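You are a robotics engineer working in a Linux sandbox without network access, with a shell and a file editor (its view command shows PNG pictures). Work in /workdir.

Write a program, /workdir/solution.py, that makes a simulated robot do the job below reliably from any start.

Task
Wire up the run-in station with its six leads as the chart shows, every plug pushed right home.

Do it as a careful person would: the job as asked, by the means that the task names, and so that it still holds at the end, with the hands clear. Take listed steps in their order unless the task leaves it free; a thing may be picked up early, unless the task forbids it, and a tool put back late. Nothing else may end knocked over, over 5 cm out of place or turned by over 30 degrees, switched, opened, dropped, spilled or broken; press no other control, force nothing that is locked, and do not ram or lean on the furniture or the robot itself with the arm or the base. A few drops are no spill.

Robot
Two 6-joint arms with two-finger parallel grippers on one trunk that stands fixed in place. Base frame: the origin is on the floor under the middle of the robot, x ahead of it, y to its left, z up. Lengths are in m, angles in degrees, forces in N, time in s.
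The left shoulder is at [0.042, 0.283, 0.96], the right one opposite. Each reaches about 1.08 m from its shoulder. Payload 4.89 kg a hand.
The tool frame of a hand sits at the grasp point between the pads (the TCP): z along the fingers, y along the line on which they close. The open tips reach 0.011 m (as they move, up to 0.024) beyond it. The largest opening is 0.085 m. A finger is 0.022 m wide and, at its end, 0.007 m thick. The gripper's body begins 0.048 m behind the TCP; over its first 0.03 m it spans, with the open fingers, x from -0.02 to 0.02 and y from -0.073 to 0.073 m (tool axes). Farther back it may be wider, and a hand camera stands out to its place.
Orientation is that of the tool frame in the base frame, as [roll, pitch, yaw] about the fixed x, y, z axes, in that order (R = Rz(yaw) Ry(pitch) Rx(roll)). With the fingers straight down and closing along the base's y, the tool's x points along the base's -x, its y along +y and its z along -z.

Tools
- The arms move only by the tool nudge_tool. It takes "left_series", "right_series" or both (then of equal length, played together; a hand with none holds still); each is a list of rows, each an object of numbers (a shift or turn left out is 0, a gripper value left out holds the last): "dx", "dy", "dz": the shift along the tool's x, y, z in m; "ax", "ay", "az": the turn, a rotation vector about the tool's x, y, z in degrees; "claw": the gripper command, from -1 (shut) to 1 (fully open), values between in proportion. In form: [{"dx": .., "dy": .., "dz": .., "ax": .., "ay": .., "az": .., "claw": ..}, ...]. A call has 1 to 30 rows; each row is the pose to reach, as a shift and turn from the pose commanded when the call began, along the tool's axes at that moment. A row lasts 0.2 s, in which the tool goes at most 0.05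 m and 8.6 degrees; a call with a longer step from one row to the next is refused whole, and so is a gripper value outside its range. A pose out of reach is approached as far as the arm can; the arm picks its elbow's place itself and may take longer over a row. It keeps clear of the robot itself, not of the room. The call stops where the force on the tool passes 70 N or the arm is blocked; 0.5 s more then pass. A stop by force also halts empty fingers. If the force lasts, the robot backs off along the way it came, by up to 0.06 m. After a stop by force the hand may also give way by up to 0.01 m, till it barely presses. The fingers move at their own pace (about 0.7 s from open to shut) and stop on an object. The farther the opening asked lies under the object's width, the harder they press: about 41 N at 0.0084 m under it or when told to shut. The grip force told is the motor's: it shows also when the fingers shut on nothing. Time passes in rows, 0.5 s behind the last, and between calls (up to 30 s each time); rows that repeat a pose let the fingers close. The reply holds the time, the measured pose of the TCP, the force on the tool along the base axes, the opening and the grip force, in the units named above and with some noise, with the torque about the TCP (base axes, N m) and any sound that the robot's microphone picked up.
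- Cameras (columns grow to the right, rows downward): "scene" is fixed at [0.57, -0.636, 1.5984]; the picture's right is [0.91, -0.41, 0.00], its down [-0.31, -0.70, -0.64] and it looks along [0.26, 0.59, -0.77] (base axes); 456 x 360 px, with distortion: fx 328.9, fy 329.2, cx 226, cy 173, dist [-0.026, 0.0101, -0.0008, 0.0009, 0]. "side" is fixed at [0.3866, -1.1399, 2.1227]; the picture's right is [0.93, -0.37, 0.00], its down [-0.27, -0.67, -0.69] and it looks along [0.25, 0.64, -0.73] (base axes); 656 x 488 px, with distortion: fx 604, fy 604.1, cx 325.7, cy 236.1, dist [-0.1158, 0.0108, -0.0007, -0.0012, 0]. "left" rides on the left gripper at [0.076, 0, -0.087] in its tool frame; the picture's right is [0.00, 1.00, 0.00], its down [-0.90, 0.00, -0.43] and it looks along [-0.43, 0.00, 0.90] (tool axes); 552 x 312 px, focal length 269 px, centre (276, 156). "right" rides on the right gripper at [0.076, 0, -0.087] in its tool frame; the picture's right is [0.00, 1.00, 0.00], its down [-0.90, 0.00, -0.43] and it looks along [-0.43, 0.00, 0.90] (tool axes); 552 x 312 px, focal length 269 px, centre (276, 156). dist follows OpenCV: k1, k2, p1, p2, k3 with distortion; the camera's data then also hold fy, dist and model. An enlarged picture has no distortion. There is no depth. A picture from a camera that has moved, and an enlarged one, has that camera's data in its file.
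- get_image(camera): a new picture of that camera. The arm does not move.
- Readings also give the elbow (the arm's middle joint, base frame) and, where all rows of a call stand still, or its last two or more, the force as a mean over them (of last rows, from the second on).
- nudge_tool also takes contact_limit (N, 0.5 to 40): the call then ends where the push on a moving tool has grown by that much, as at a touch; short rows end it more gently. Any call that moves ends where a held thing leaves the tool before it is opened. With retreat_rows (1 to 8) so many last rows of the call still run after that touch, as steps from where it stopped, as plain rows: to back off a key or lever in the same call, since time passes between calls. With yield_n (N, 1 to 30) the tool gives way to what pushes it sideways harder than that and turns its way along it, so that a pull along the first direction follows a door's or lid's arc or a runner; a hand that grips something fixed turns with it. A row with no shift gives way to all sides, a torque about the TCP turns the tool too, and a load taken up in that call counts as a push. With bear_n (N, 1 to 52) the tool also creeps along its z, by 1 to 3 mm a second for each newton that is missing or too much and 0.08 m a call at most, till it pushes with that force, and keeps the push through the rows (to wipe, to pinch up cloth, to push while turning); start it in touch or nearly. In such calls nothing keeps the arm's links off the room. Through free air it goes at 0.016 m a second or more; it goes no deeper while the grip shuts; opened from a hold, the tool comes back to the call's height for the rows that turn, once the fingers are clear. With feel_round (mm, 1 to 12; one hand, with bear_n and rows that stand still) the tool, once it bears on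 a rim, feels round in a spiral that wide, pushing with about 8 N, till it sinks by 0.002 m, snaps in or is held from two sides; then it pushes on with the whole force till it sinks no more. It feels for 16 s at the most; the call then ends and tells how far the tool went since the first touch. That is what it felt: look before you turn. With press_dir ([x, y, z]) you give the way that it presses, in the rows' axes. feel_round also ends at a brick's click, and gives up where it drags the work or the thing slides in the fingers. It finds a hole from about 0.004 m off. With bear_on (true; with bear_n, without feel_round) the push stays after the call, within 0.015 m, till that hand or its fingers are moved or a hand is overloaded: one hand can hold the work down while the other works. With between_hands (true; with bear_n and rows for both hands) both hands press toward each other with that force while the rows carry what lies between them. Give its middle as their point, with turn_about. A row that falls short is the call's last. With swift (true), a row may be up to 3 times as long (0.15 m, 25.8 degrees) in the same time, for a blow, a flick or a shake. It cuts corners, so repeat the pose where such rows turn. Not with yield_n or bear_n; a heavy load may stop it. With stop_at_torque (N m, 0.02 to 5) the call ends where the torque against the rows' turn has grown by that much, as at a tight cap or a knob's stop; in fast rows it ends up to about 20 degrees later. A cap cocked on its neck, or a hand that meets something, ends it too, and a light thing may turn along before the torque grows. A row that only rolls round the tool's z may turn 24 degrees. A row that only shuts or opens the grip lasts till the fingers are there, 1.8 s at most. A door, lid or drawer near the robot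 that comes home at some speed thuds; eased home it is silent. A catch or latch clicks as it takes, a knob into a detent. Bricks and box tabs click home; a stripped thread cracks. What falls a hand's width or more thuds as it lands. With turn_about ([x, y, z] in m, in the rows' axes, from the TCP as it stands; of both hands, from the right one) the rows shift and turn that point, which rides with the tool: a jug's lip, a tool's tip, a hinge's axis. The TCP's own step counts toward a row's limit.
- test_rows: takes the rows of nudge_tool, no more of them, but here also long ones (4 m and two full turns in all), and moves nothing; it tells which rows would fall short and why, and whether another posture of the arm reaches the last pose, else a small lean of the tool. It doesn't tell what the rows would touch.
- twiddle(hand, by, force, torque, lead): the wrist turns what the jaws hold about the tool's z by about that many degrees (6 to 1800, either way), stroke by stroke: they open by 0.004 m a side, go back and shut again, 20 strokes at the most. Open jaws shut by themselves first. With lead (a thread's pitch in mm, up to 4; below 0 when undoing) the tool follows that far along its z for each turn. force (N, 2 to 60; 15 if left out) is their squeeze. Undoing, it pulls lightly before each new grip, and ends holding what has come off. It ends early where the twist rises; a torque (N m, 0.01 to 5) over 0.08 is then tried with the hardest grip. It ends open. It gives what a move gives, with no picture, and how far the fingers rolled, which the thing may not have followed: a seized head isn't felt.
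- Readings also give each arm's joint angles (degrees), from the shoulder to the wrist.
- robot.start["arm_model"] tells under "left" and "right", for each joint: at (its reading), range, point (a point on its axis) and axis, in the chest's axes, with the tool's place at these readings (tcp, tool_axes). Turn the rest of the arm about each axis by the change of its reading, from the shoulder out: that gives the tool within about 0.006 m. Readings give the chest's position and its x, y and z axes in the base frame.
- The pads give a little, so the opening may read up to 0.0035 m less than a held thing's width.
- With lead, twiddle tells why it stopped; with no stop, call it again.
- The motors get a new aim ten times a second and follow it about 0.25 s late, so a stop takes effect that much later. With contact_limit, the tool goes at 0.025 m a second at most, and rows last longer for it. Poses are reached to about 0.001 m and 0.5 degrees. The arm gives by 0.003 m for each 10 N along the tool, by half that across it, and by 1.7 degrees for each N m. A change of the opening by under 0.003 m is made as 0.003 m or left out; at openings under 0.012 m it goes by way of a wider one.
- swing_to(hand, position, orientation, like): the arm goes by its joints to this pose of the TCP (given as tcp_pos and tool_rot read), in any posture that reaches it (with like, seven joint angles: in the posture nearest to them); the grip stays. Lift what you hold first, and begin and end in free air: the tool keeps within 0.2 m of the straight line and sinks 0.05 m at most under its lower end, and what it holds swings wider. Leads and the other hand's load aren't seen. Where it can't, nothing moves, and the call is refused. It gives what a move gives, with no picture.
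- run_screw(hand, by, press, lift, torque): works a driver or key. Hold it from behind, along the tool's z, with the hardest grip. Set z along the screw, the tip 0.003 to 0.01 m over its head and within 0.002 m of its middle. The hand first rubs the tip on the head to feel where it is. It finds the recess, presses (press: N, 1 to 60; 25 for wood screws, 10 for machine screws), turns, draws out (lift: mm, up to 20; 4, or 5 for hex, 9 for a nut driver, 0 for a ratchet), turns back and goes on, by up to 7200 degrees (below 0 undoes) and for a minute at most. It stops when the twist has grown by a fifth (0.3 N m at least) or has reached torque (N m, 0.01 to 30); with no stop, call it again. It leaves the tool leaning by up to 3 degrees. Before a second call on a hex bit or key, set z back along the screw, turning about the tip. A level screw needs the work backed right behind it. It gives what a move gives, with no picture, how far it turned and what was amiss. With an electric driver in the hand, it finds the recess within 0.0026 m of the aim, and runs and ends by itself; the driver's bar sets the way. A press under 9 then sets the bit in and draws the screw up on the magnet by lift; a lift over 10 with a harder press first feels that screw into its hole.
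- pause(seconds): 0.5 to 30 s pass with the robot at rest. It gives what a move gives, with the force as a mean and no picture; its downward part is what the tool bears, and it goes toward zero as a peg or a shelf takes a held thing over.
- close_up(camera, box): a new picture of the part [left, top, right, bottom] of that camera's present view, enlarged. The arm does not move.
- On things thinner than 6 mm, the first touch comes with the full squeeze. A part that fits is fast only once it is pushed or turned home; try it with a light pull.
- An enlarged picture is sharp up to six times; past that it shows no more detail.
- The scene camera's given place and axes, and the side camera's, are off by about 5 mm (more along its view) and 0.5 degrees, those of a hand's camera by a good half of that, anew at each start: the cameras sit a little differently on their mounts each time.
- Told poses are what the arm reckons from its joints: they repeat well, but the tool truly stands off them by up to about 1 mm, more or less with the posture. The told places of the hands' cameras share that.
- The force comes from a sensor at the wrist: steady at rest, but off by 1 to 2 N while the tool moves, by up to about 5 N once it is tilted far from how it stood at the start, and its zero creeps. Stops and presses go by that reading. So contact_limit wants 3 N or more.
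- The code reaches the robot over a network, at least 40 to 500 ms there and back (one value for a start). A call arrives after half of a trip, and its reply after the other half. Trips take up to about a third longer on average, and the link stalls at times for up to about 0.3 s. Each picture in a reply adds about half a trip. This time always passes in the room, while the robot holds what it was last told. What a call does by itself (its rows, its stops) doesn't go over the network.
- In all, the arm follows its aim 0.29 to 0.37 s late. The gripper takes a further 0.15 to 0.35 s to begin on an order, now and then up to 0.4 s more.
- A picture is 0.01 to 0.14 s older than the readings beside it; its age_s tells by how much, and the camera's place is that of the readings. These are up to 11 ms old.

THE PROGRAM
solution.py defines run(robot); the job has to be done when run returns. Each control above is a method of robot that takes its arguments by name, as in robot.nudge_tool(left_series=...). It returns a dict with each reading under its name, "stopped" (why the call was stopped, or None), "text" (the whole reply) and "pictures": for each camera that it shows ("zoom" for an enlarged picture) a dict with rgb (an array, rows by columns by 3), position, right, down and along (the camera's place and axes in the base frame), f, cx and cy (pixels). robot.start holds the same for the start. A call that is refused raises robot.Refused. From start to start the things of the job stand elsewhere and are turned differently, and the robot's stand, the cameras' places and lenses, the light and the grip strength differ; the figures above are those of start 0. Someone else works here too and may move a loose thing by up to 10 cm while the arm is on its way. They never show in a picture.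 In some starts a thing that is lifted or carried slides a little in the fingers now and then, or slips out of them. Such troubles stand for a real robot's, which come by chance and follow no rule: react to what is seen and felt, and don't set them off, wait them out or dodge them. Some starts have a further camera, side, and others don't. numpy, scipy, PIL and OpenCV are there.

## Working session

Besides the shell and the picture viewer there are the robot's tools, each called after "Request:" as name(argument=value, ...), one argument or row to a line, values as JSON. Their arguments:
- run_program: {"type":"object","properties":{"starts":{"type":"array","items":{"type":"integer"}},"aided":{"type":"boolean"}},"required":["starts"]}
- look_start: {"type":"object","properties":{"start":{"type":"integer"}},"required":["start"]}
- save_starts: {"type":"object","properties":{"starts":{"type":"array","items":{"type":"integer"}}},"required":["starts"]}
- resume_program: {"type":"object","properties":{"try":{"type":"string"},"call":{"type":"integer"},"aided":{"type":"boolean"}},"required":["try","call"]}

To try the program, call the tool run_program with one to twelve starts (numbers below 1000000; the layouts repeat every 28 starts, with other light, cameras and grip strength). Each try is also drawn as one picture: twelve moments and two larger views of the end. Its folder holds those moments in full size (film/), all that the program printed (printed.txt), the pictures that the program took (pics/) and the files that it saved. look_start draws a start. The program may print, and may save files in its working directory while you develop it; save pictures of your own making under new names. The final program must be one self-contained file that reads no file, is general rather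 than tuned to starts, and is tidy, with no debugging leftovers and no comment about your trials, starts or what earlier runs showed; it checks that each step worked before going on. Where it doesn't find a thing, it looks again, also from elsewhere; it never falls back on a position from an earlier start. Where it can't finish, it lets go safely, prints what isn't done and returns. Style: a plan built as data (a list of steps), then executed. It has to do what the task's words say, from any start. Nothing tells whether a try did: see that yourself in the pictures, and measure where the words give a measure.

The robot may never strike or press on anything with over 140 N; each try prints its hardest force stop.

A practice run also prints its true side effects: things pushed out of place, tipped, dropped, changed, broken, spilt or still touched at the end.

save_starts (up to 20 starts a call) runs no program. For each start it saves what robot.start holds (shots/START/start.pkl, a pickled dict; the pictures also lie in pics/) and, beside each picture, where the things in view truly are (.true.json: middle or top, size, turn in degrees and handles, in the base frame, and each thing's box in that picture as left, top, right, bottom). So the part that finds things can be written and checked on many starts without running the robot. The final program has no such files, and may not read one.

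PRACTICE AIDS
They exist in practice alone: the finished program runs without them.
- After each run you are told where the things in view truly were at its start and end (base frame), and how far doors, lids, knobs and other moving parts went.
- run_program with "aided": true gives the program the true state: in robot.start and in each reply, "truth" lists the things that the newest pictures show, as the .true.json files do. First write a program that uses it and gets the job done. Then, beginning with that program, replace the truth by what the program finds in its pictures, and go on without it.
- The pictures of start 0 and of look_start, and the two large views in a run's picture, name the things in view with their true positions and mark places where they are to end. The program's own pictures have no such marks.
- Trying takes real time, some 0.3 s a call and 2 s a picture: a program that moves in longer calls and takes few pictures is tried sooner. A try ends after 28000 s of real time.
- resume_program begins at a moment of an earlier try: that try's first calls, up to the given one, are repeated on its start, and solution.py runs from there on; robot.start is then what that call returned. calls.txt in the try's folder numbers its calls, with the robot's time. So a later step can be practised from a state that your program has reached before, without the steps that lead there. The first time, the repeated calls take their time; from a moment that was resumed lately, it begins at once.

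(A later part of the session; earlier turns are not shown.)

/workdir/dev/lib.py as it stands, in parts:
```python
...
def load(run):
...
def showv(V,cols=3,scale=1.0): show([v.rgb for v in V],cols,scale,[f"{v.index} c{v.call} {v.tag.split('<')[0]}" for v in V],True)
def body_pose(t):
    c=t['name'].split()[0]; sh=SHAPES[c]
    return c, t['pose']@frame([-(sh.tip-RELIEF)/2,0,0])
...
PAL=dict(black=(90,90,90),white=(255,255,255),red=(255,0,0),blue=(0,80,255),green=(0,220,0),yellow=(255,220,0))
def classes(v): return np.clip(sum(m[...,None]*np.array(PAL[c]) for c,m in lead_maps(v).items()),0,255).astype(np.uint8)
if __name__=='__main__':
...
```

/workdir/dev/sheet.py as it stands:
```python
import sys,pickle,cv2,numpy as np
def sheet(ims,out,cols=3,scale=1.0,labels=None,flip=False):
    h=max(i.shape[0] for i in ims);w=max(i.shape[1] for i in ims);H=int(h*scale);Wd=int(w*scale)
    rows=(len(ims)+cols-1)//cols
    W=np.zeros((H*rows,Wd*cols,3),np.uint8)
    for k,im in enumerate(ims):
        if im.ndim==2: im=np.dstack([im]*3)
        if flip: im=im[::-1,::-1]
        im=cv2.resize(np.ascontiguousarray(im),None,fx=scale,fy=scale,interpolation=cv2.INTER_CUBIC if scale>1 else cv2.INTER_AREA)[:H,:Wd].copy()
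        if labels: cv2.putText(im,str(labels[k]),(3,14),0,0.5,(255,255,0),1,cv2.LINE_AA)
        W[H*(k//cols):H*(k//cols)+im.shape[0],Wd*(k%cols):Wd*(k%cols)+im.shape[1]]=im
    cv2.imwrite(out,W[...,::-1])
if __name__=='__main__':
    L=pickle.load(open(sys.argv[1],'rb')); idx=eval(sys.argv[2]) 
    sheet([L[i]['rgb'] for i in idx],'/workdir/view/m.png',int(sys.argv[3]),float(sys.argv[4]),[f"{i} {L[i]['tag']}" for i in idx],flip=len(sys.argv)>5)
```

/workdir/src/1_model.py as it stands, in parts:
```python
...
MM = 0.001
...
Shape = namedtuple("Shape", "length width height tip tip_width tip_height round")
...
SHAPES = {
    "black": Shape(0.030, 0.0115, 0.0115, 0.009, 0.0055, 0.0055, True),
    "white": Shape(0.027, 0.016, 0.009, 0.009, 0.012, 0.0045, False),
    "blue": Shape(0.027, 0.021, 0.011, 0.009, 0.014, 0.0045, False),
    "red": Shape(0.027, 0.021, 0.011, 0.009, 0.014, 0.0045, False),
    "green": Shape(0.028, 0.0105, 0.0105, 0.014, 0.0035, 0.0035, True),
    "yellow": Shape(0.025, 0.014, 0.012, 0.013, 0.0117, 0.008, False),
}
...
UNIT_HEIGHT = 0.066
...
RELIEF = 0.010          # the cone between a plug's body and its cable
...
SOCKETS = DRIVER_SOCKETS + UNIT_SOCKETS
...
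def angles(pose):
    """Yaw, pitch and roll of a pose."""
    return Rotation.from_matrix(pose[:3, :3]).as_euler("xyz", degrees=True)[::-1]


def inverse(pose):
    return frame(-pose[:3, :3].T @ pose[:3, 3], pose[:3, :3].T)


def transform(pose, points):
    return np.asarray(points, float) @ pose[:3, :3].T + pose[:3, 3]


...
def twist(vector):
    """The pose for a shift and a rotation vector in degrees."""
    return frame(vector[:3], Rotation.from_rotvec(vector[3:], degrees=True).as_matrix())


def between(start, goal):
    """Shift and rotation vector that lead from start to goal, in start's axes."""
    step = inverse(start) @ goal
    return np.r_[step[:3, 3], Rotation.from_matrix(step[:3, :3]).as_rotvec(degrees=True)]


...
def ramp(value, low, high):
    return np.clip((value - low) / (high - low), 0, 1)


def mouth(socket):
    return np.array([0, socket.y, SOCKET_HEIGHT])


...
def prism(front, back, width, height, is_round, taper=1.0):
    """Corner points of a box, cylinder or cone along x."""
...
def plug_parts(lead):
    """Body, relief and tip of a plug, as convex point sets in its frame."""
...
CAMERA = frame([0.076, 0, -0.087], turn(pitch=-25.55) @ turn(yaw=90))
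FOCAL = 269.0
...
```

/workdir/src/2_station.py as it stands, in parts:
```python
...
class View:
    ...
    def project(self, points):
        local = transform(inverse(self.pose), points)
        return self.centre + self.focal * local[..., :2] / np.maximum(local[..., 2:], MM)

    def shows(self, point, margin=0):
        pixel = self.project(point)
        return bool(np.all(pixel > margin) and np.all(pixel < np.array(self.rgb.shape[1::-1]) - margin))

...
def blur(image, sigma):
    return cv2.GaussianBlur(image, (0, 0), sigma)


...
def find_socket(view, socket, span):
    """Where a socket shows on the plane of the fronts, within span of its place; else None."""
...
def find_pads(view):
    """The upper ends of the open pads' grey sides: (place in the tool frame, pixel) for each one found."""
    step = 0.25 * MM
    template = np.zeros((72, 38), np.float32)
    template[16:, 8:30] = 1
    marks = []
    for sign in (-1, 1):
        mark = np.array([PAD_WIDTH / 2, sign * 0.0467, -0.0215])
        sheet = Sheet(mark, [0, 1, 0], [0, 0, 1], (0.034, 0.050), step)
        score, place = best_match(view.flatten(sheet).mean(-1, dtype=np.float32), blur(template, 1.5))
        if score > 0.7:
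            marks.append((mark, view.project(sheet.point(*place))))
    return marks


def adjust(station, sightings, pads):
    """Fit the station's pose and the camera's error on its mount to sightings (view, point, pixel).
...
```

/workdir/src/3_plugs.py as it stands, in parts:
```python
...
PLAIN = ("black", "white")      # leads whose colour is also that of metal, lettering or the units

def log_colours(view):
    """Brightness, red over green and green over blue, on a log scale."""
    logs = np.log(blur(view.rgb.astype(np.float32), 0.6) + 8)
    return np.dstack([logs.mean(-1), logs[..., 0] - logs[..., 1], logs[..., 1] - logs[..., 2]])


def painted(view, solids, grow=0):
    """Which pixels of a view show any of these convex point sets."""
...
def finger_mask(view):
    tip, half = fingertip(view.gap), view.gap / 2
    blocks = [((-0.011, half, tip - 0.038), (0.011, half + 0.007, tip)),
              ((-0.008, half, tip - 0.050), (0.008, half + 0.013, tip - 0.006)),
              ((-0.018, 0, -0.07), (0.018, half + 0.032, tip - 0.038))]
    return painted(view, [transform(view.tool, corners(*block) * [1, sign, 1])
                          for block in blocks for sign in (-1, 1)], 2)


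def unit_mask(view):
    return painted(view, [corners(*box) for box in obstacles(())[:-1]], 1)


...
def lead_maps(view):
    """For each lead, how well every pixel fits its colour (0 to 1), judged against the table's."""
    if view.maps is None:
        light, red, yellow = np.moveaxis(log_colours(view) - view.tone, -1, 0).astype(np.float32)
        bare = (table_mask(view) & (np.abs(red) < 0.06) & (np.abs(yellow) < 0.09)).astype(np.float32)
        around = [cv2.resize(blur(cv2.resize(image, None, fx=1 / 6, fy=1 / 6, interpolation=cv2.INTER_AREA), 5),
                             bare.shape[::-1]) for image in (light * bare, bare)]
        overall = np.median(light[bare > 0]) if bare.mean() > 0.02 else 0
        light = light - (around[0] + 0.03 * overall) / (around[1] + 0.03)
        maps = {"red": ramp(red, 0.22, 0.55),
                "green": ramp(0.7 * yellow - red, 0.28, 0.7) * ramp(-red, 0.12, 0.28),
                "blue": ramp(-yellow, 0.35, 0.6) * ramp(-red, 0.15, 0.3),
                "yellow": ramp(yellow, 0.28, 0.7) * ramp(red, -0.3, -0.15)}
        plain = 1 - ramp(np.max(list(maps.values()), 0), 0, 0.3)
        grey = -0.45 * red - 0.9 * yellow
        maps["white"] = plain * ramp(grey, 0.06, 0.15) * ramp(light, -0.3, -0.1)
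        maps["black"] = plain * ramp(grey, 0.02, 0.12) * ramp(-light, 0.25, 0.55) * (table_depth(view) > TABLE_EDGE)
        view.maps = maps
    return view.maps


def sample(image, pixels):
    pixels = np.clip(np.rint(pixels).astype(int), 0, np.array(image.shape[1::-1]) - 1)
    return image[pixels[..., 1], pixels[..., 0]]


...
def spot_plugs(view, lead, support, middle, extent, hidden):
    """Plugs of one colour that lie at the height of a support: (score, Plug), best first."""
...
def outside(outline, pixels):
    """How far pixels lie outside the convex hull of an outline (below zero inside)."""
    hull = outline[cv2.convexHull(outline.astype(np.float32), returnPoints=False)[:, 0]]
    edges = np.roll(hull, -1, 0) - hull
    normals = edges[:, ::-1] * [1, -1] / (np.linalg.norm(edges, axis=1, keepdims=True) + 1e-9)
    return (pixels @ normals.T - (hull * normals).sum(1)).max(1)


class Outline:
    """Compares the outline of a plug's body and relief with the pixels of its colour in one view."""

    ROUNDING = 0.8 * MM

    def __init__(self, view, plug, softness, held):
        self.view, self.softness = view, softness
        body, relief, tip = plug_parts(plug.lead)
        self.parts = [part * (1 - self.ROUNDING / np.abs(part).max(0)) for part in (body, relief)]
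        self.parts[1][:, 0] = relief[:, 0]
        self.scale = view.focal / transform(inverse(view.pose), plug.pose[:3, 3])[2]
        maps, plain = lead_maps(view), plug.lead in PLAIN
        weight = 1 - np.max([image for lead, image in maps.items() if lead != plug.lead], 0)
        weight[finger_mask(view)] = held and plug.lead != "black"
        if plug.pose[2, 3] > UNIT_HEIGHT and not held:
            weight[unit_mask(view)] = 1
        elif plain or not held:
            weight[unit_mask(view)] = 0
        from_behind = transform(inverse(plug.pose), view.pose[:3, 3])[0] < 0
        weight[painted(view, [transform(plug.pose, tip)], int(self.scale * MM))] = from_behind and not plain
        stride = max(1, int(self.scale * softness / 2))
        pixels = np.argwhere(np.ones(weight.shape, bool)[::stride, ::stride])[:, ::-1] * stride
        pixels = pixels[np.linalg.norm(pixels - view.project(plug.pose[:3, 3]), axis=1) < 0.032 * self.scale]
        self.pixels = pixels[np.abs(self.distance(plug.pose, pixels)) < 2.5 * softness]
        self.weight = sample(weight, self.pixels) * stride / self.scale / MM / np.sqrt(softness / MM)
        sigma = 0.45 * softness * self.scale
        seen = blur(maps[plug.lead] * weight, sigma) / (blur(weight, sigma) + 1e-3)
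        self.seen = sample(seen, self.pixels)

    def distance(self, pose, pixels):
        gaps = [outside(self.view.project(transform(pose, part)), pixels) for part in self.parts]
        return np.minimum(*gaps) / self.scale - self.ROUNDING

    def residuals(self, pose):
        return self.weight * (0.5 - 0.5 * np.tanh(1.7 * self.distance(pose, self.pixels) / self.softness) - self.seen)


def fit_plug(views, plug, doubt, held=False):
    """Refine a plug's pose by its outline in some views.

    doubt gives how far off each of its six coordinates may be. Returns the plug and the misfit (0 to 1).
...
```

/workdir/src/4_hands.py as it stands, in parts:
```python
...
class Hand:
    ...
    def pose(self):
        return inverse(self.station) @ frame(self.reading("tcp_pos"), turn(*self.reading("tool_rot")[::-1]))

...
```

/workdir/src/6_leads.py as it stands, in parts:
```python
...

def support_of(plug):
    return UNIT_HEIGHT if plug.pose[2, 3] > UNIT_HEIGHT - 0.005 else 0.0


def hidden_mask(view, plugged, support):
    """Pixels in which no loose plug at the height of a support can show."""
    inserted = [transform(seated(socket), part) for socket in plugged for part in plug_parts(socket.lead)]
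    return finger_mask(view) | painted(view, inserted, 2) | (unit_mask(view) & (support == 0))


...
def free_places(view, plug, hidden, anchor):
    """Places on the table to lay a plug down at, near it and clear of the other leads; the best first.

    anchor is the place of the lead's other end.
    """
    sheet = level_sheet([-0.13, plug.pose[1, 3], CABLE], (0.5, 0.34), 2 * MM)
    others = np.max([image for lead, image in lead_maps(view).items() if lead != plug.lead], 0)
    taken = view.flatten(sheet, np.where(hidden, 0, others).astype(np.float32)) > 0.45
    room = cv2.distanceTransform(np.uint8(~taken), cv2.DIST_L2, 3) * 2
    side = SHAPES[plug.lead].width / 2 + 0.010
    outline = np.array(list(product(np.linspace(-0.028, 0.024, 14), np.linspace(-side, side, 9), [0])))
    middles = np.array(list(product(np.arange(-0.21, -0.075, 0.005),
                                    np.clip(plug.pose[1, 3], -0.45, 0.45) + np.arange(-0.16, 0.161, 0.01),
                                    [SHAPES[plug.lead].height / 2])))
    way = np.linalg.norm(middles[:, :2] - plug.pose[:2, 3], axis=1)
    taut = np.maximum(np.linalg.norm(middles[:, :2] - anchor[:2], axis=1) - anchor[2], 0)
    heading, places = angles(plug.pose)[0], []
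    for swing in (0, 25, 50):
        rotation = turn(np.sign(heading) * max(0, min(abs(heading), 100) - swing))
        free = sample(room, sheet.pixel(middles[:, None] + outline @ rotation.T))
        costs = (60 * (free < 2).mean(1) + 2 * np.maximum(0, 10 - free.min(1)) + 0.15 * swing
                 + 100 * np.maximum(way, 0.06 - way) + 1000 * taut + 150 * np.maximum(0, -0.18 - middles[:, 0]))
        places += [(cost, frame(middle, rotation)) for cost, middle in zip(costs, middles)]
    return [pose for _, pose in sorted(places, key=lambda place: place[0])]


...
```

View /workdir/view/m.png

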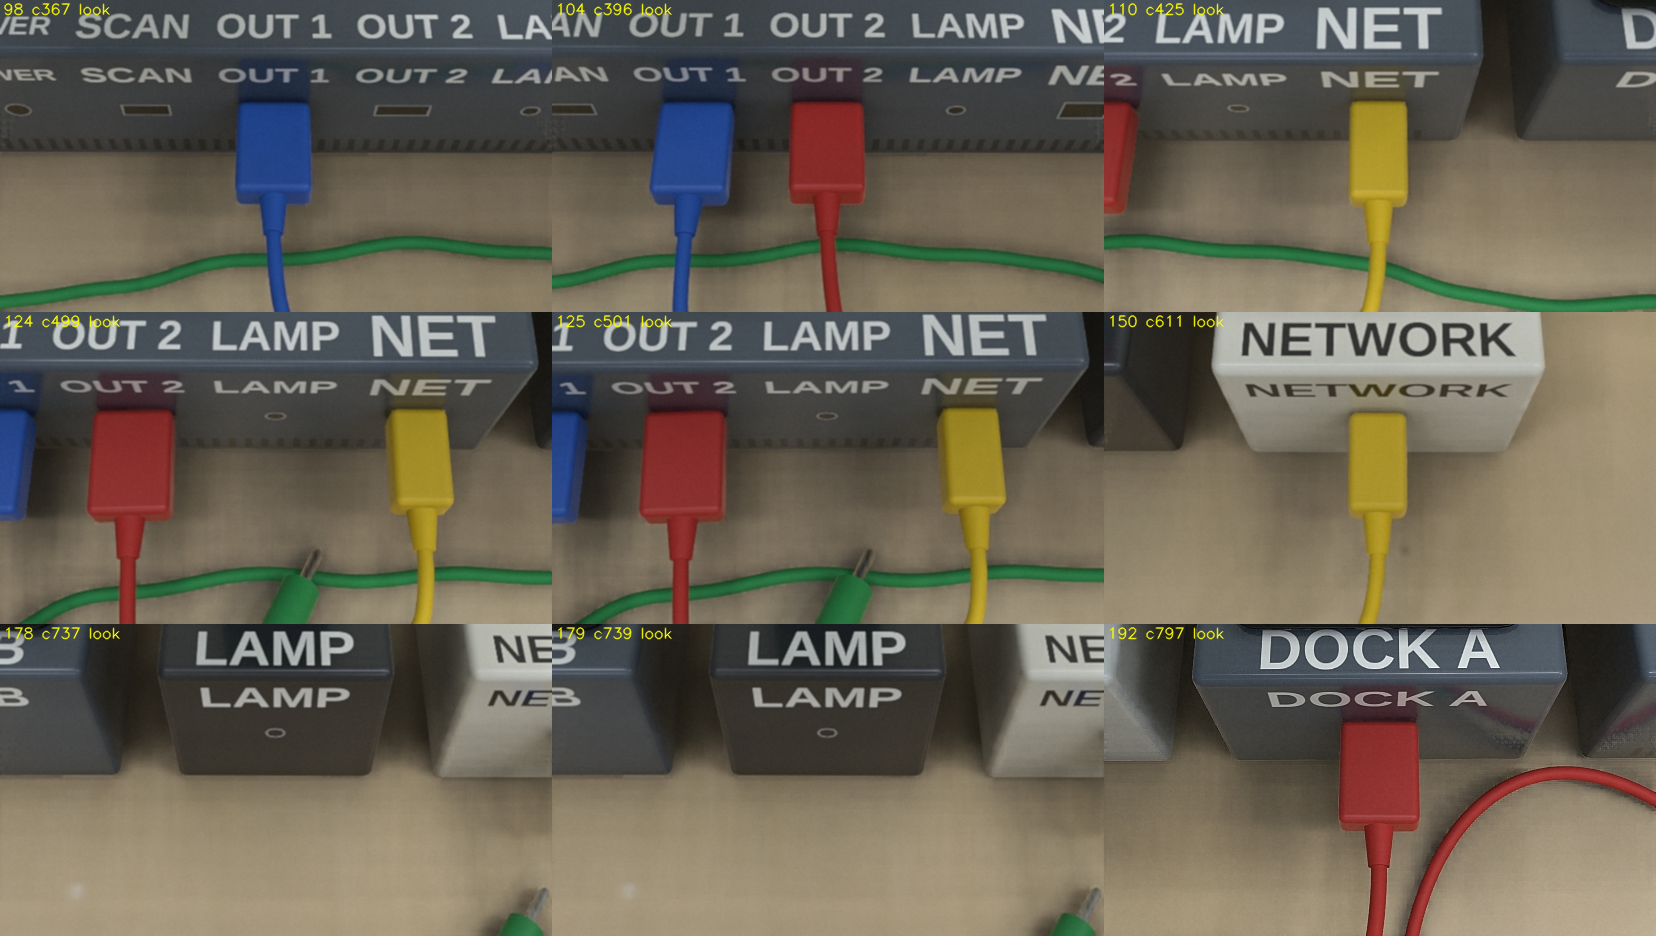

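```bash
cd /workdir/dev && cat > t6.py <<'E'
from lib import *
for run in ('015_start28','015_start35','015_start29'):
    V=load(run)
    for v in V:
        if 'standing_out' in v.tag:
            T=[t for t in v.truth if np.linalg.norm(t['pose'][:3,3]-v.point)<.006]
            a=[w for w in V[:v.index] if w.tag.startswith('aim')][-1]
            A=[t for t in a.truth if np.linalg.norm(t['pose'][:3,3]-transform(a.tool,[0,0,.02]))<.03]
            if T: print(run[-2:],v.side,T[0]['name'][:5],T[0]['centre'],T[0]['tilt'],T[0]['foot_top_z'],'st',(body_pose(T[0])[1][:3,3]-v.point)*1e3,'| aimed',A[0]['centre'] if A else None,A[0]['tilt'] if A else None, 'mount',between(np.eye(4),v.mount)*[1e3,1e3,1e3,10,10,10])
E
python t6.py
```

```text
28 right blue  [0.874, -0.031, 0.775] 87 [0.768, 0.782] st [-0.8  0.4  1.9] | aimed [0.844, -0.031, 0.776] 88 mount [ 0.  -0.5  3.2  0.7  1.1 -1.9]
28 right red l [0.874, -0.069, 0.775] 87 [0.768, 0.782] st [-0.8  0.4  1.9] | aimed [0.844, -0.069, 0.776] 88 mount [ 0.  -0.5  3.2  0.7  1.1 -1.9]
28 left red l [0.874, 0.133, 0.775] 87 [0.768, 0.782] st [ 0.3 -0.6  2.2] | aimed [0.843, 0.133, 0.778] 84 mount [ 2.1  0.8 -0.2  3.2  0.5 -0.6]
28 right blue  [0.874, -0.233, 0.775] 88 [0.768, 0.781] st [-0.7  0.4  1.9] | aimed [0.843, -0.232, 0.776] 88 mount [ 0.  -0.5  3.2  0.7  1.1 -1.9]
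35 left blue  [0.824, 0.019, 0.775] 86 [0.768, 0.782] st [0.1 0.6 2.1] | aimed [0.793, 0.019, 0.777] 87 mount [-0.3 -1.1  0.6 -0.3 -0.8 -0.1]
35 right red l [0.824, -0.019, 0.775] 86 [0.768, 0.782] st [-0.9  1.3  3.1] | aimed [0.792, -0.019, 0.777] 88 mount [ 1.4 -1.3  0.2 -1.9 -4.  -1.7]
35 right green [0.826, -0.28, 0.774] 89 [0.768, 0.781] st [3.4 1.3 2.1] | aimed [0.792, -0.28, 0.775] 79 mount [ 1.4 -1.3  0.2 -1.9 -4.  -1.7]
35 right blue  [0.824, -0.183, 0.775] 86 [0.768, 0.782] st [-0.8  1.3  3.1] | aimed [0.793, -0.183, 0.777] 87 mount [ 1.4 -1.3  0.2 -1.9 -4.  -1.7]
29 left blue  [0.824, 0.069, 0.775] 87 [0.768, 0.782] st [-0.1  1.   2.2] | aimed [0.793, 0.069, 0.777] 87 mount [ 0.2 -1.6 -1.5 -2.8 -1.9 -0.9]
29 left red l [0.824, 0.031, 0.775] 87 [0.768, 0.782] st [-0.1  1.   2.2] | aimed [0.793, 0.031, 0.777] 88 mount [ 0.2 -1.6 -1.5 -2.8 -1.9 -0.9]
29 right blue  [0.824, -0.133, 0.775] 86 [0.768, 0.782] st [-0.1  0.1  3. ] | aimed [0.794, -0.133, 0.777] 88 mount [-1.2 -1.4  9.3 -0.9  0.1  2.6]
29 left red l [0.824, 0.233, 0.775] 87 [0.768, 0.782] st [-0.2  1.   2.2] | aimed [0.793, 0.233, 0.778] 88 mount [ 0.2 -1.6 -1.5 -2.8 -1.9 -0.9]
```

```bash
cd /workdir/dev && cat > t7.py <<'E'
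from lib import *
D=[]
for d in sorted(glob.glob('/workdir/runs/01[45]_*')):
    V=load(d)
    for side in ('left','right'):
        C=[v for v in V if v.tag.startswith('calibrate') and v.side==side]
        L=[v for v in V if v.side==side and not v.tag.startswith(('calibrate','locate'))]
        if not L or len(C)<4: continue
        st,mo=L[0].station,L[0].mount
        S=[];P=[]
        for v in C:
            if abs(v.focal/FOCAL-1.35)<.1:
                v.pose=CAMERA; P=[(v,a,b) for a,b in find_pads(v)]
            else:
                v.pose=inverse(st)@v.told@mo
                S+=[(v,mouth(s),v.project(at)) for s in SOCKETS if v.shows(mouth(s)) for at in [find_socket(v,s,.005)] if at is not None]
        for v in C: v.rgb=None
        D.append((d[-2:],side,st,S,P))
pickle.dump(D,open('cal.pkl','wb'))
def go(dy,dz,dx=0,pads=True):
    R=[]
    for n,side,st,S,P in D:
        s,m,mis=adjust(st,S,[(v,a+[dx,np.sign(a[1])*dy,dz],b) for v,a,b in P] if pads else [])
        R.append(np.r_[s[2,3]*1e3-740,between(np.eye(4),m)*[1e3,1e3,1e3,10,10,10],np.sqrt((mis**2).mean())*1e4,len(P)])
    R=np.array(R); print(dy*1e3,dz*1e3,dx*1e3,pads,'mean',R.mean(0),'sd',R.std(0))
go(0,0,pads=False)
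for dy in (0,-.0004,.0004):
    for dz in (0,-.001,.001): go(dy,dz)
E
python t7.py
```

```text
0.0 0.0 0.0 False mean [-0.6 -0.1 -0.2  1.   0.3 -0.1 -0.   1.4  2. ] sd [1.  1.3 2.2 3.3 1.5 1.2 1.8 0.5 0. ]
0.0 0.0 0.0 True mean [-1.   0.  -0.8  1.1 -0.2 -0.1 -0.   1.6  2. ] sd [0.6 1.1 2.  3.4 1.5 1.6 1.8 0.5 0. ]
0.0 -1.0 0.0 True mean [-0.   0.  -0.4  0.5 -1.  -0.1 -0.   1.7  2. ] sd [0.6 1.1 2.  3.4 1.5 1.4 1.8 0.5 0. ]
0.0 1.0 0.0 True mean [-1.9  0.  -1.1  1.7  0.7 -0.1 -0.   1.8  2. ] sd [0.6 1.1 2.  3.4 1.5 1.8 1.8 0.5 0. ]
-0.4 0.0 0.0 True mean [-1.3  0.  -0.5  1.5  1.1 -0.1 -0.   1.7  2. ] sd [0.6 1.1 2.  3.4 1.5 1.6 1.8 0.5 0. ]
-0.4 -1.0 0.0 True mean [-0.4  0.  -0.1  0.9  0.2 -0.1 -0.   1.6  2. ] sd [0.6 1.1 2.  3.4 1.5 1.5 1.8 0.5 0. ]
-0.4 1.0 0.0 True mean [-2.2  0.  -0.9  2.   1.9 -0.1 -0.   1.9  2. ] sd [0.6 1.1 2.  3.4 1.5 1.7 1.8 0.5 0. ]
0.4 0.0 0.0 True mean [-0.6 -0.  -1.1  0.8 -1.4 -0.1 -0.   1.7  2. ] sd [0.6 1.1 2.  3.4 1.5 1.5 1.8 0.5 0. ]
0.4 -1.0 0.0 True mean [ 0.2  0.  -0.6  0.3 -1.9 -0.1 -0.   1.8  2. ] sd [0.5 1.2 1.9 3.4 1.6 1.4 1.8 0.5 0. ]
0.4 1.0 0.0 True mean [-1.5  0.  -1.5  1.4 -0.6 -0.1 -0.   1.8  2. ] sd [0.6 1.2 2.  3.4 1.5 1.7 1.8 0.5 0. ]
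```

```bash
cd /workdir && python - <<'E'
p='src/2_station.py'; s=open(p).read()
s=s.replace("sign * 0.0467, -0.0215]","sign * 0.0465, -0.0227]")
open(p,'w').write(s)
p='src/3_plugs.py'; s=open(p).read()
s=s.replace("((-0.018, 0, -0.07), (0.018, half + 0.032, tip - 0.038))]","((-0.018, half, -0.07), (0.018, half + 0.032, tip - 0.038))]")
a=s.index("class Outline:")
s=s[:a]+'''class Outline:
    """Compares the outline of a plug with the pixels of its colour in one view.

    The metal tip is left out, except for a black or white plug in the fingers' shade:
    that one is told from the table behind it by being grey, as its tip is.
    """

    def __init__(self, view, plug, softness, held):
        self.view, self.softness = view, softness
        self.scale = view.focal / transform(inverse(view.pose), plug.pose[:3, 3])[2]
        body, relief, tip = plug_parts(plug.lead)
        self.parts = [(body * (1 - ROUNDING / np.abs(body).max(0)), ROUNDING), (relief, 0)]
        maps, plain = lead_maps(view), plug.lead in PLAIN
        shown = maps[plug.lead]
        weight = 1 - np.max([maps[lead] for lead in SHAPES if lead not in PLAIN + (plug.lead,)], 0)
        if plain and held:
            shown = maps["grey"]
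            self.parts.append((tip, 0))
        else:
            from_behind = transform(inverse(plug.pose), view.pose[:3, 3])[0] < -0.03
            weight *= 1 - np.max([maps[lead] for lead in PLAIN if lead != plug.lead], 0)
            weight[painted(view, [transform(plug.pose, tip)], int(self.scale * MM))] = from_behind and not plain
        weight[finger_mask(view)] = 0
        if held or support_of(plug) == 0:
            weight[unit_mask(view) & plain] = 0
        stride = max(1, int(self.scale * softness / 2))
        pixels = np.argwhere(np.ones(weight.shape, bool)[::stride, ::stride])[:, ::-1] * stride
        pixels = pixels[np.linalg.norm(pixels - view.project(plug.pose[:3, 3]), axis=1) < 0.032 * self.scale]
        pixels = pixels[np.abs(self.distance(plug.pose, pixels)) < 2.5 * softness]
        cable = transform(plug.pose, prism(-SHAPES[plug.lead].length / 2 - RELIEF, -0.05, 0.007, 0.007, True, 2))
        weight[painted(view, [cable])] = 0
        self.pixels = pixels
        self.weight = sample(weight, pixels) * stride / self.scale / MM / np.sqrt(softness / MM)
        sigma = 0.45 * softness * self.scale
        self.seen = sample(blur(shown * weight, sigma) / (blur(weight, sigma) + 1e-3), pixels)

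    def distance(self, pose, pixels):
        return np.min([outside(self.view.project(transform(pose, part)), pixels) / self.scale - rounding
                       for part, rounding in self.parts], 0)

    def residuals(self, pose, bleed):
        inside = 0.5 - 0.5 * np.tanh(1.7 * (self.distance(pose, self.pixels) - bleed) / self.softness)
        return self.weight * (inside - self.seen)


def fit_plug(views, plug, doubt, held=False):
    """Refine a plug's pose by its outline in some views.

    doubt gives how far off each of its six coordinates may be. Returns the plug and the misfit (0 to 1).
    """
    x, doubt = np.zeros(7), np.r_[doubt, 0.4 * MM]
    for softness in (2.5 * MM, 1.2 * MM, 0.6 * MM):
        start = plug._replace(pose=plug.pose @ twist((x * doubt)[:6]))
        outlines = [Outline(view, start, softness, held) for view in views]

        def residuals(x):
            *change, bleed = x * doubt
            return np.concatenate([o.residuals(plug.pose @ twist(np.array(change)), bleed) for o in outlines] + [x])

        result = least_squares(residuals, x, ftol=1e-3, max_nfev=10)
        x = result.x
    weight = sum(outline.weight @ outline.weight for outline in outlines)
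    misfit = np.sqrt((result.fun[:-7] @ result.fun[:-7] + 1) / (weight + 1))
    fit_plug.bleed = x[6] * 0.4
    return plug._replace(pose=plug.pose @ twist((x * doubt)[:6])), float(misfit)
'''
s=s.replace('''        view.maps = maps
''','''        maps["grey"] = plain * np.maximum(ramp(grey, 0.06, 0.15), ramp(-light, 0.7, 1.1))
        view.maps = maps
''')
s=s.replace('''

def log_colours''','''ROUNDING = 1.5 * MM             # of the edges of a plug's body


def support_of(plug):
    """The height of what a plug lies on: the table or a unit."""
    return UNIT_HEIGHT if plug.pose[2, 3] > UNIT_HEIGHT - 0.005 else 0.0


def log_colours''',1)
open(p,'w').write(s)
p='src/6_leads.py'; s=open(p).read()
s=s.replace('''def support_of(plug):
    return UNIT_HEIGHT if plug.pose[2, 3] > UNIT_HEIGHT - 0.005 else 0.0


''','')
s=s.replace("others = np.max([image for lead, image in lead_maps(view).items() if lead != plug.lead], 0)","others = np.max([lead_maps(view)[lead] for lead in SHAPES if lead != plug.lead], 0)")
open(p,'w').write(s)
p='dev/lib.py'; s=open(p).read()
s=s.replace("sum(m[...,None]*np.array(PAL[c]) for c,m in lead_maps(v).items())","sum(lead_maps(v)[c][...,None]*np.array(PAL[c]) for c in PAL)")
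open(p,'w').write(s)
E
cd dev && cat > t8.py <<'E'
from lib import *
import lib
pairs=[]
for run in ('015_start28','015_start35','015_start29'):
    V=load(run)
    N=[l.split() for l in open(f'/workdir/runs/{run}/notes.txt') if 'examined' in l]
    for n in N:
        i=int(n[1][1:]); vs=V[i-2:i]; c=n[3]
        F=spot_plugs(vs[1],c,0,vs[1].point,(.05,.05),hidden_mask(vs[1],[],0))
        if F and vs[0].side==vs[1].side and sum(p[1].lead==c for p in pairs)<6: pairs.append((vs,F[0][1]))
    del V
def go(c):
    R=[]
    for vs,p in pairs:
        if p.lead not in c: continue
        q,m=fit_plug(vs,p,(.004,.004,.003,.1 if SHAPES[p.lead].round else 10,5,10)); R.append([m*100,fit_plug.bleed*10,(q.pose[2,3]-SHAPES[p.lead].height/2)*1e3,*angles(q.pose)[1:]])
    return np.median(R,0), np.std(R,0)
for r in (.8,1.5,2.2):
    lib.ROUNDING=r*MM
    for c in (['black'],['white'],['red','blue'],['green'],['yellow']): print(r,c,*go(c))
E
python t8.py
```

```text
0.8 ['black'] [13.2 -0.2  0.8 -1.   0. ] [4.3 0.5 1.6 0.9 0. ]
0.8 ['white'] [16.5 -1.3  0.8  1.3  2.6] [1.9 1.5 0.5 0.8 2.9]
0.8 ['red', 'blue'] [16.7 -1.4  0.5  1.   2.3] [1.6 0.8 0.6 1.1 4.6]
0.8 ['green'] [ 9.   0.4  0.2 -0.6  0. ] [1.4 0.6 0.6 0.7 0. ]
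0.8 ['yellow'] [13.5  0.5  1.  -0.5  1.4] [2.3 0.5 0.7 2.1 1. ]
1.5 ['black'] [13.   0.   0.9 -1.1 -0. ] [4.4 0.6 1.6 1.  0. ]
1.5 ['white'] [14.3 -0.2  0.8  1.2  2.7] [1.3 1.2 0.5 1.  1.5]
1.5 ['red', 'blue'] [14.9 -0.5  0.7  0.5  2.7] [1.8 0.8 0.5 1.2 4.5]
1.5 ['green'] [ 9.5  0.8  0.3 -0.5  0. ] [1.1 0.7 0.6 0.9 0. ]
1.5 ['yellow'] [12.6  1.6  1.2 -0.8  1.1] [2.2 0.7 0.6 1.9 1.3]
2.2 ['black'] [13.2  0.3  1.  -1.2 -0. ] [4.3 0.6 1.6 1.2 0. ]
2.2 ['white'] [11.7  0.7  0.9  1.   2.7] [1.2 1.1 0.5 1.  3.9]
2.2 ['red', 'blue'] [14.8  0.4  0.9 -0.1  2.8] [1.9 1.  0.5 1.4 3.6]
2.2 ['green'] [11.4  1.   0.3 -0.5  0. ] [0.7 0.7 0.6 1.  0. ]
2.2 ['yellow'] [12.8  2.9  1.3 -1.1  0.8] [2.1 0.8 0.5 1.8 2. ]
```

```bash
cd /workdir && python - <<'E'
p='src/3_plugs.py'; s=open(p).read()
s=s.replace('''ROUNDING = 1.5 * MM             # of the edges of a plug's body
''','')
s=s.replace('''        self.parts = [(body * (1 - ROUNDING / np.abs(body).max(0)), ROUNDING), (relief, 0)]
''','''        rounding = 0.9 * MM if SHAPES[plug.lead].round else 1.8 * MM
        self.parts = [(body * (1 - rounding / np.abs(body).max(0)), rounding), (relief, 0)]
''')
open(p,'w').write(s)
p='src/1_model.py'; s=open(p).read()
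s=s.replace('Shape(0.025, 0.014, 0.012,','Shape(0.025, 0.0145, 0.012,')
open(p,'w').write(s)
E
for r in 35 29; do grep -B4 SETBACK runs/015_start$r/notes.txt | grep -v "survey\|felt\|entered\|socket\|in hand" | cut -c1-150; done
```

```text
160 v52 examined white [-78.6 -78.7   4. ] [-98.4   3.5  -0. ] True 272.25 0.0
162 v53 ways [(27, 'body'), (28, 'body'), (33, 'body'), (34, 'body'), (37, 'body')]
165 v54 hover white [-0.4 -0.6  1.6 -0.  -2.  -0.8] 0.29
169 v54 closed 8.3 -16.0
169 v54 SETBACK the fingers did not shut on the lead alone
--
369 v96 SETBACK the green plug did not find DRIVER LAMP
--
507 v129 SETBACK the black plug did not find DRIVER POWER
--
605 v154 move aside white [-59.  -80.2   7.3] [-160.   -50.2    4.5] -71.0
616 v156 examined white [-122.3  -29.5   12. ] [-35.7  -1.6  -0.3] True 193.5 0.0
618 v157 ways [(16, 'body'), (19, 'body'), (22, 'body'), (22, 'body'), (23, 'body')]
621 v158 hover white [ 0.8 -0.2 -1.6 -0.  -0.9 -2.3] 0.53
621 v158 SETBACK the white plug has moved
--
636 v164 STEP draw_out DRIVER SCAN 1301.3
643 v167 ways [(2, 'body'), (2, 'body'), (7, 'body'), (7, 'body'), (12, 'body')]
647 v168 hover white [-13.1   0.9  -1.7   0.1  -0.2   4.9] 0.53
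647 v168 SETBACK the white plug has moved
--
661 v174 STEP draw_out READER 1349.0
668 v177 ways [(2, 'body'), (7, 'body'), (8, 'body'), (12, 'body'), (22, 'body')]
671 v178 hover white [ 3.2  3.2  2.8  0.1  3.  -3.1] 0.6
671 v178 SETBACK the white plug has moved
132 v46 examined green [-70.5  43.3   6.3] [94.5 -0.6  0. ] True 146.25 0.0
135 v47 ways [(17, 'body'), (19, 'body'), (20, 'body'), (25, 'body'), (26, 'body')]
138 v48 hover green [-0.4  0.1  1.3 -0.  -1.9  0.2] 0.23
142 v48 closed 8.3 -10.5
142 v48 SETBACK the fingers did not shut on the lead alone
--
356 v95 examined white [-115.2 -232.1    5.5] [-77.2   1.9   0.1] True 157.5 40.5
359 v96 ways [(17, 'body'), (18, 'body'), (21, 'body'), (24, 'body'), (25, 'body')]
362 v97 hover white [-0.4  0.6  0.5  0.  -1.  -0.6] 0.26
366 v97 closed 8.0 -16.0
366 v97 SETBACK the fingers did not shut on the lead alone
--
635 v167 STEP connect DOCK A 1279.5
640 v169 examined red [-90.5 370.    5.8] [86.4 -0.5 -0.3] True 38.25 18.0
642 v170 ways [(6, 'body'), (6, 'body'), (7, 'body'), (11, 'body'), (12, 'body')]
645 v171 hover red [ 0.3 -0.2 -1.3  0.  -0.4  0.1] 0.29
647 v171 SETBACK something lies under the fingers
--
786 v210 STEP connect DRIVER SCAN 1576.1
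791 v212 examined white [-38.9  49.1   7.4] [-47.5  10.1  -0.1] True 9.0 0.0
794 v213 hover white [ 0.3  0.1 -0.  -0.  -0.6  0.1] 0.28
796 v213 SETBACK something lies under the fingers
--
852 v225 standing out DOCK A [-0.5 -0.2  0.6] 0.25
852 v225 STEP connect DRIVER LAMP 1706.2
856 v227 examined green [-83.2 -91.    7.6] [-13.1   5.6   0.1] True 0.0 0.0
859 v228 hover green [-3.2 -1.   0.4 -0.  -2.4 -1.9] 0.24
861 v228 SETBACK something lies under the fingers
--
869 v231 STEP connect DRIVER SCAN 1735.0
874 v233 examined white [-39.   49.4   7.5] [-48.7   8.6   0.3] True 2.25 0.0
877 v234 hover white [ 0.5  0.2 -0.3  0.  -1.1 -0.1] 0.28
881 v234 closed 0.9 -0.1
882 v234 SETBACK the lead caught on something
```

```bash
cd /workdir && awk '$1>=139 && $1<=142 || $1>=363&&$1<=366' runs/015_start29/moves.txt | cut -c1-190;  awk '$1>=166 && $1<=169' runs/015_start35/moves.txt | cut -c1-190; awk '$1>=646&&$1<=648 || $1>=795&&$1<=796|| $1>=860&&$1<=861|| $1>=878&&$1<=886' runs/015_start29/moves.txt | cut -c1-190; cd dev; python - <<'E'
from lib import *
A=load('015_start35');B=load('015_start29')
showv([A[53],A[157],A[167],A[177],B[47],B[96],B[170],B[212],B[227]],3,1)
E
```

```text
139 260.7 l touch_down<close_on [-70.5  39.3  42.9] [94.6  0.1  0.1] F [-0.3 -0.3  0.6] g 14.7 0.1
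140 263.1 l touch_down<close_on [-70.5  40.1  32.3] [94.6  0.2  0.1] F [-0.2 -0.4  1.9] g 15.3 0.0 stopped in row 9 (left hand): the force on the tool changed by as much as was asked; the c
141 264.1 l close_on<set_free [-70.6  40.1  32.5] [94.6  0.1  0.1] F [-0.1 -0.5  0.8] g 14.7 0.0
142 266.0 l set_gap<close_on [-70.5  39.8  35.2] [94.6 -0.3 -0.2] F [-0.5 -0.1  5. ] g 0.0 18.4
363 732.8 r touch_down<close_on [-114.4 -234.6   41.1] [-77.7  -0.1   0. ] F [ 0.1  0.3 -0.3] g 20.7 0.1
364 734.9 r touch_down<close_on [-113.9 -234.8   31.9] [-77.7  -0.2   0.1] F [-0.6 -0.1  1.9] g 20.7 0.0 stopped in row 8 (right hand): the force on the tool changed by as much as was asked;
365 736.0 r close_on<set_free [-114.  -234.8   32.3] [-77.7  -0.1   0. ] F [-0.2 -0.   0.6] g 20.7 0.1
366 737.9 r set_gap<close_on [-114.3 -234.6   34.5] [-77.7  -0.1  -0.1] F [-2.5 -0.2  4.5] g 0.0 18.8
166 316.9 r touch_down<close_on [-79.1 -75.4  40.7] [-99.3  -0.1  -0.4] F [ 0.6 -0.4  0.6] g 21.5 0.1 stops so far: 1, the hardest at 70 N
167 319.1 r touch_down<close_on [-79.  -75.3  32.2] [-99.3  -0.2   0.1] F [ 0.6 -0.3  1.9] g 21.5 0.1 stops so far: 1, the hardest at 70 N stopped in row 8 (right hand): the force on the too
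168 320.1 r close_on<set_free [-79.1 -75.3  32.4] [-99.3  -0.2   0.1] F [ 0.5 -0.4  0.8] g 21.5 0.0 stops so far: 1, the hardest at 70 N
169 322.4 r set_gap<close_on [-79.1 -75.1  34. ] [-99.3  -0.1   0.1] F [-0.6 -0.4  4.5] g 0.0 31.1 stops so far: 1, the hardest at 70 N
646 1298.3 l touch_down<close_on [-90.4 366.6  43. ] [86.5  0.2 -0.3] F [-0.8 -0.8 -1. ] g 26.4 0.1
647 1300.2 l touch_down<close_on [-90.1 367.2  36. ] [86.5  0.1 -0.3] F [-1.  -0.7  0.6] g 26.4 0.5 stopped in row 7 (left hand): the force on the tool changed by as much as was asked; the c
648 1302.3 l recover<run [-90.1 367.4 114.4] [86.5  0.1 -0.3] F [-0.4 -0.5 -0.4] g 26.4 0.1
795 1593.1 l touch_down<close_on [-43.7  54.4  40.2] [-47.4 -10.   -0.1] F [-0.7  0.1  0.3] g 21.3 0.1
796 1595.1 l touch_down<close_on [-43.4  54.   33. ] [-47.4 -10.   -0.1] F [-1.3 -0.2  0.1] g 21.3 0.1 stopped in row 7 (left hand): the force on the tool changed by as much as was asked; th
860 1718.3 l touch_down<close_on [-93.6 -89.5  42.2] [-14.9 -10.   -0.4] F [ 0.6 -0.3  1. ] g 15.3 0.0
861 1721.0 l touch_down<close_on [-93.2 -89.4  28.6] [-14.9 -10.2  -0.2] F [-0.1  0.5  2. ] g 15.3 0.1 stopped in row 11 (left hand): the force on the tool changed by as much as was asked; t
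878 1752.1 l touch_down<close_on [-44.   55.1  41.1] [-48.7 -10.2  -0.2] F [-0.9  0.6  0.3] g 20.4 0.2
879 1754.6 l touch_down<close_on [-43.6  55.1  26.4] [-48.7 -10.1  -0.1] F [-1.2 -0.1  0.2] g 20.4 0.1 stopped in row 10 (left hand): the force on the tool changed by as much as was asked; t
880 1755.7 l close_on<connect [-43.7  55.1  27.3] [-48.7 -10.1  -0.2] F [-1.1 -0.  -0.4] g 20.4 0.2
881 1757.5 l set_gap<close_on [-43.7  55.   27.3] [-48.7  -9.6  -0.1] F [-0.6 -0.1  0.1] g 15.9 29.1
882 1759.7 l carry<carry_to [-44.2  54.9  52.8] [-48.8  -9.4  -0.2] F [-1.8  0.7 -1.3] g 15.9 28.6 stopped in row 2 (left hand): the force on the tool changed by as much as was asked; the c
883 1762.4 l recover<run [-89.7  54.7  52.6] [-48.9  -9.9   0.1] F [-0.1  0.2 -0.2] g 15.9 29.2
884 1763.9 l touch_down<lay_down [-89.5  54.7  41.6] [-48.9  -9.9   0.1] F [-0.7  0.1  0. ] g 15.9 28.7
885 1766.7 l touch_down<lay_down [-89.5  54.8  27.4] [-48.8  -9.9   0.1] F [-0.9  0.5  0.9] g 15.9 29.2 stopped in row 11 (left hand): the force on the tool changed by as much as was asked; 
886 1767.7 l lay_down<recover [-89.4  54.6  28.1] [-48.9  -9.9   0.1] F [-0.3  0.2  0.1] g 15.9 28.7
```

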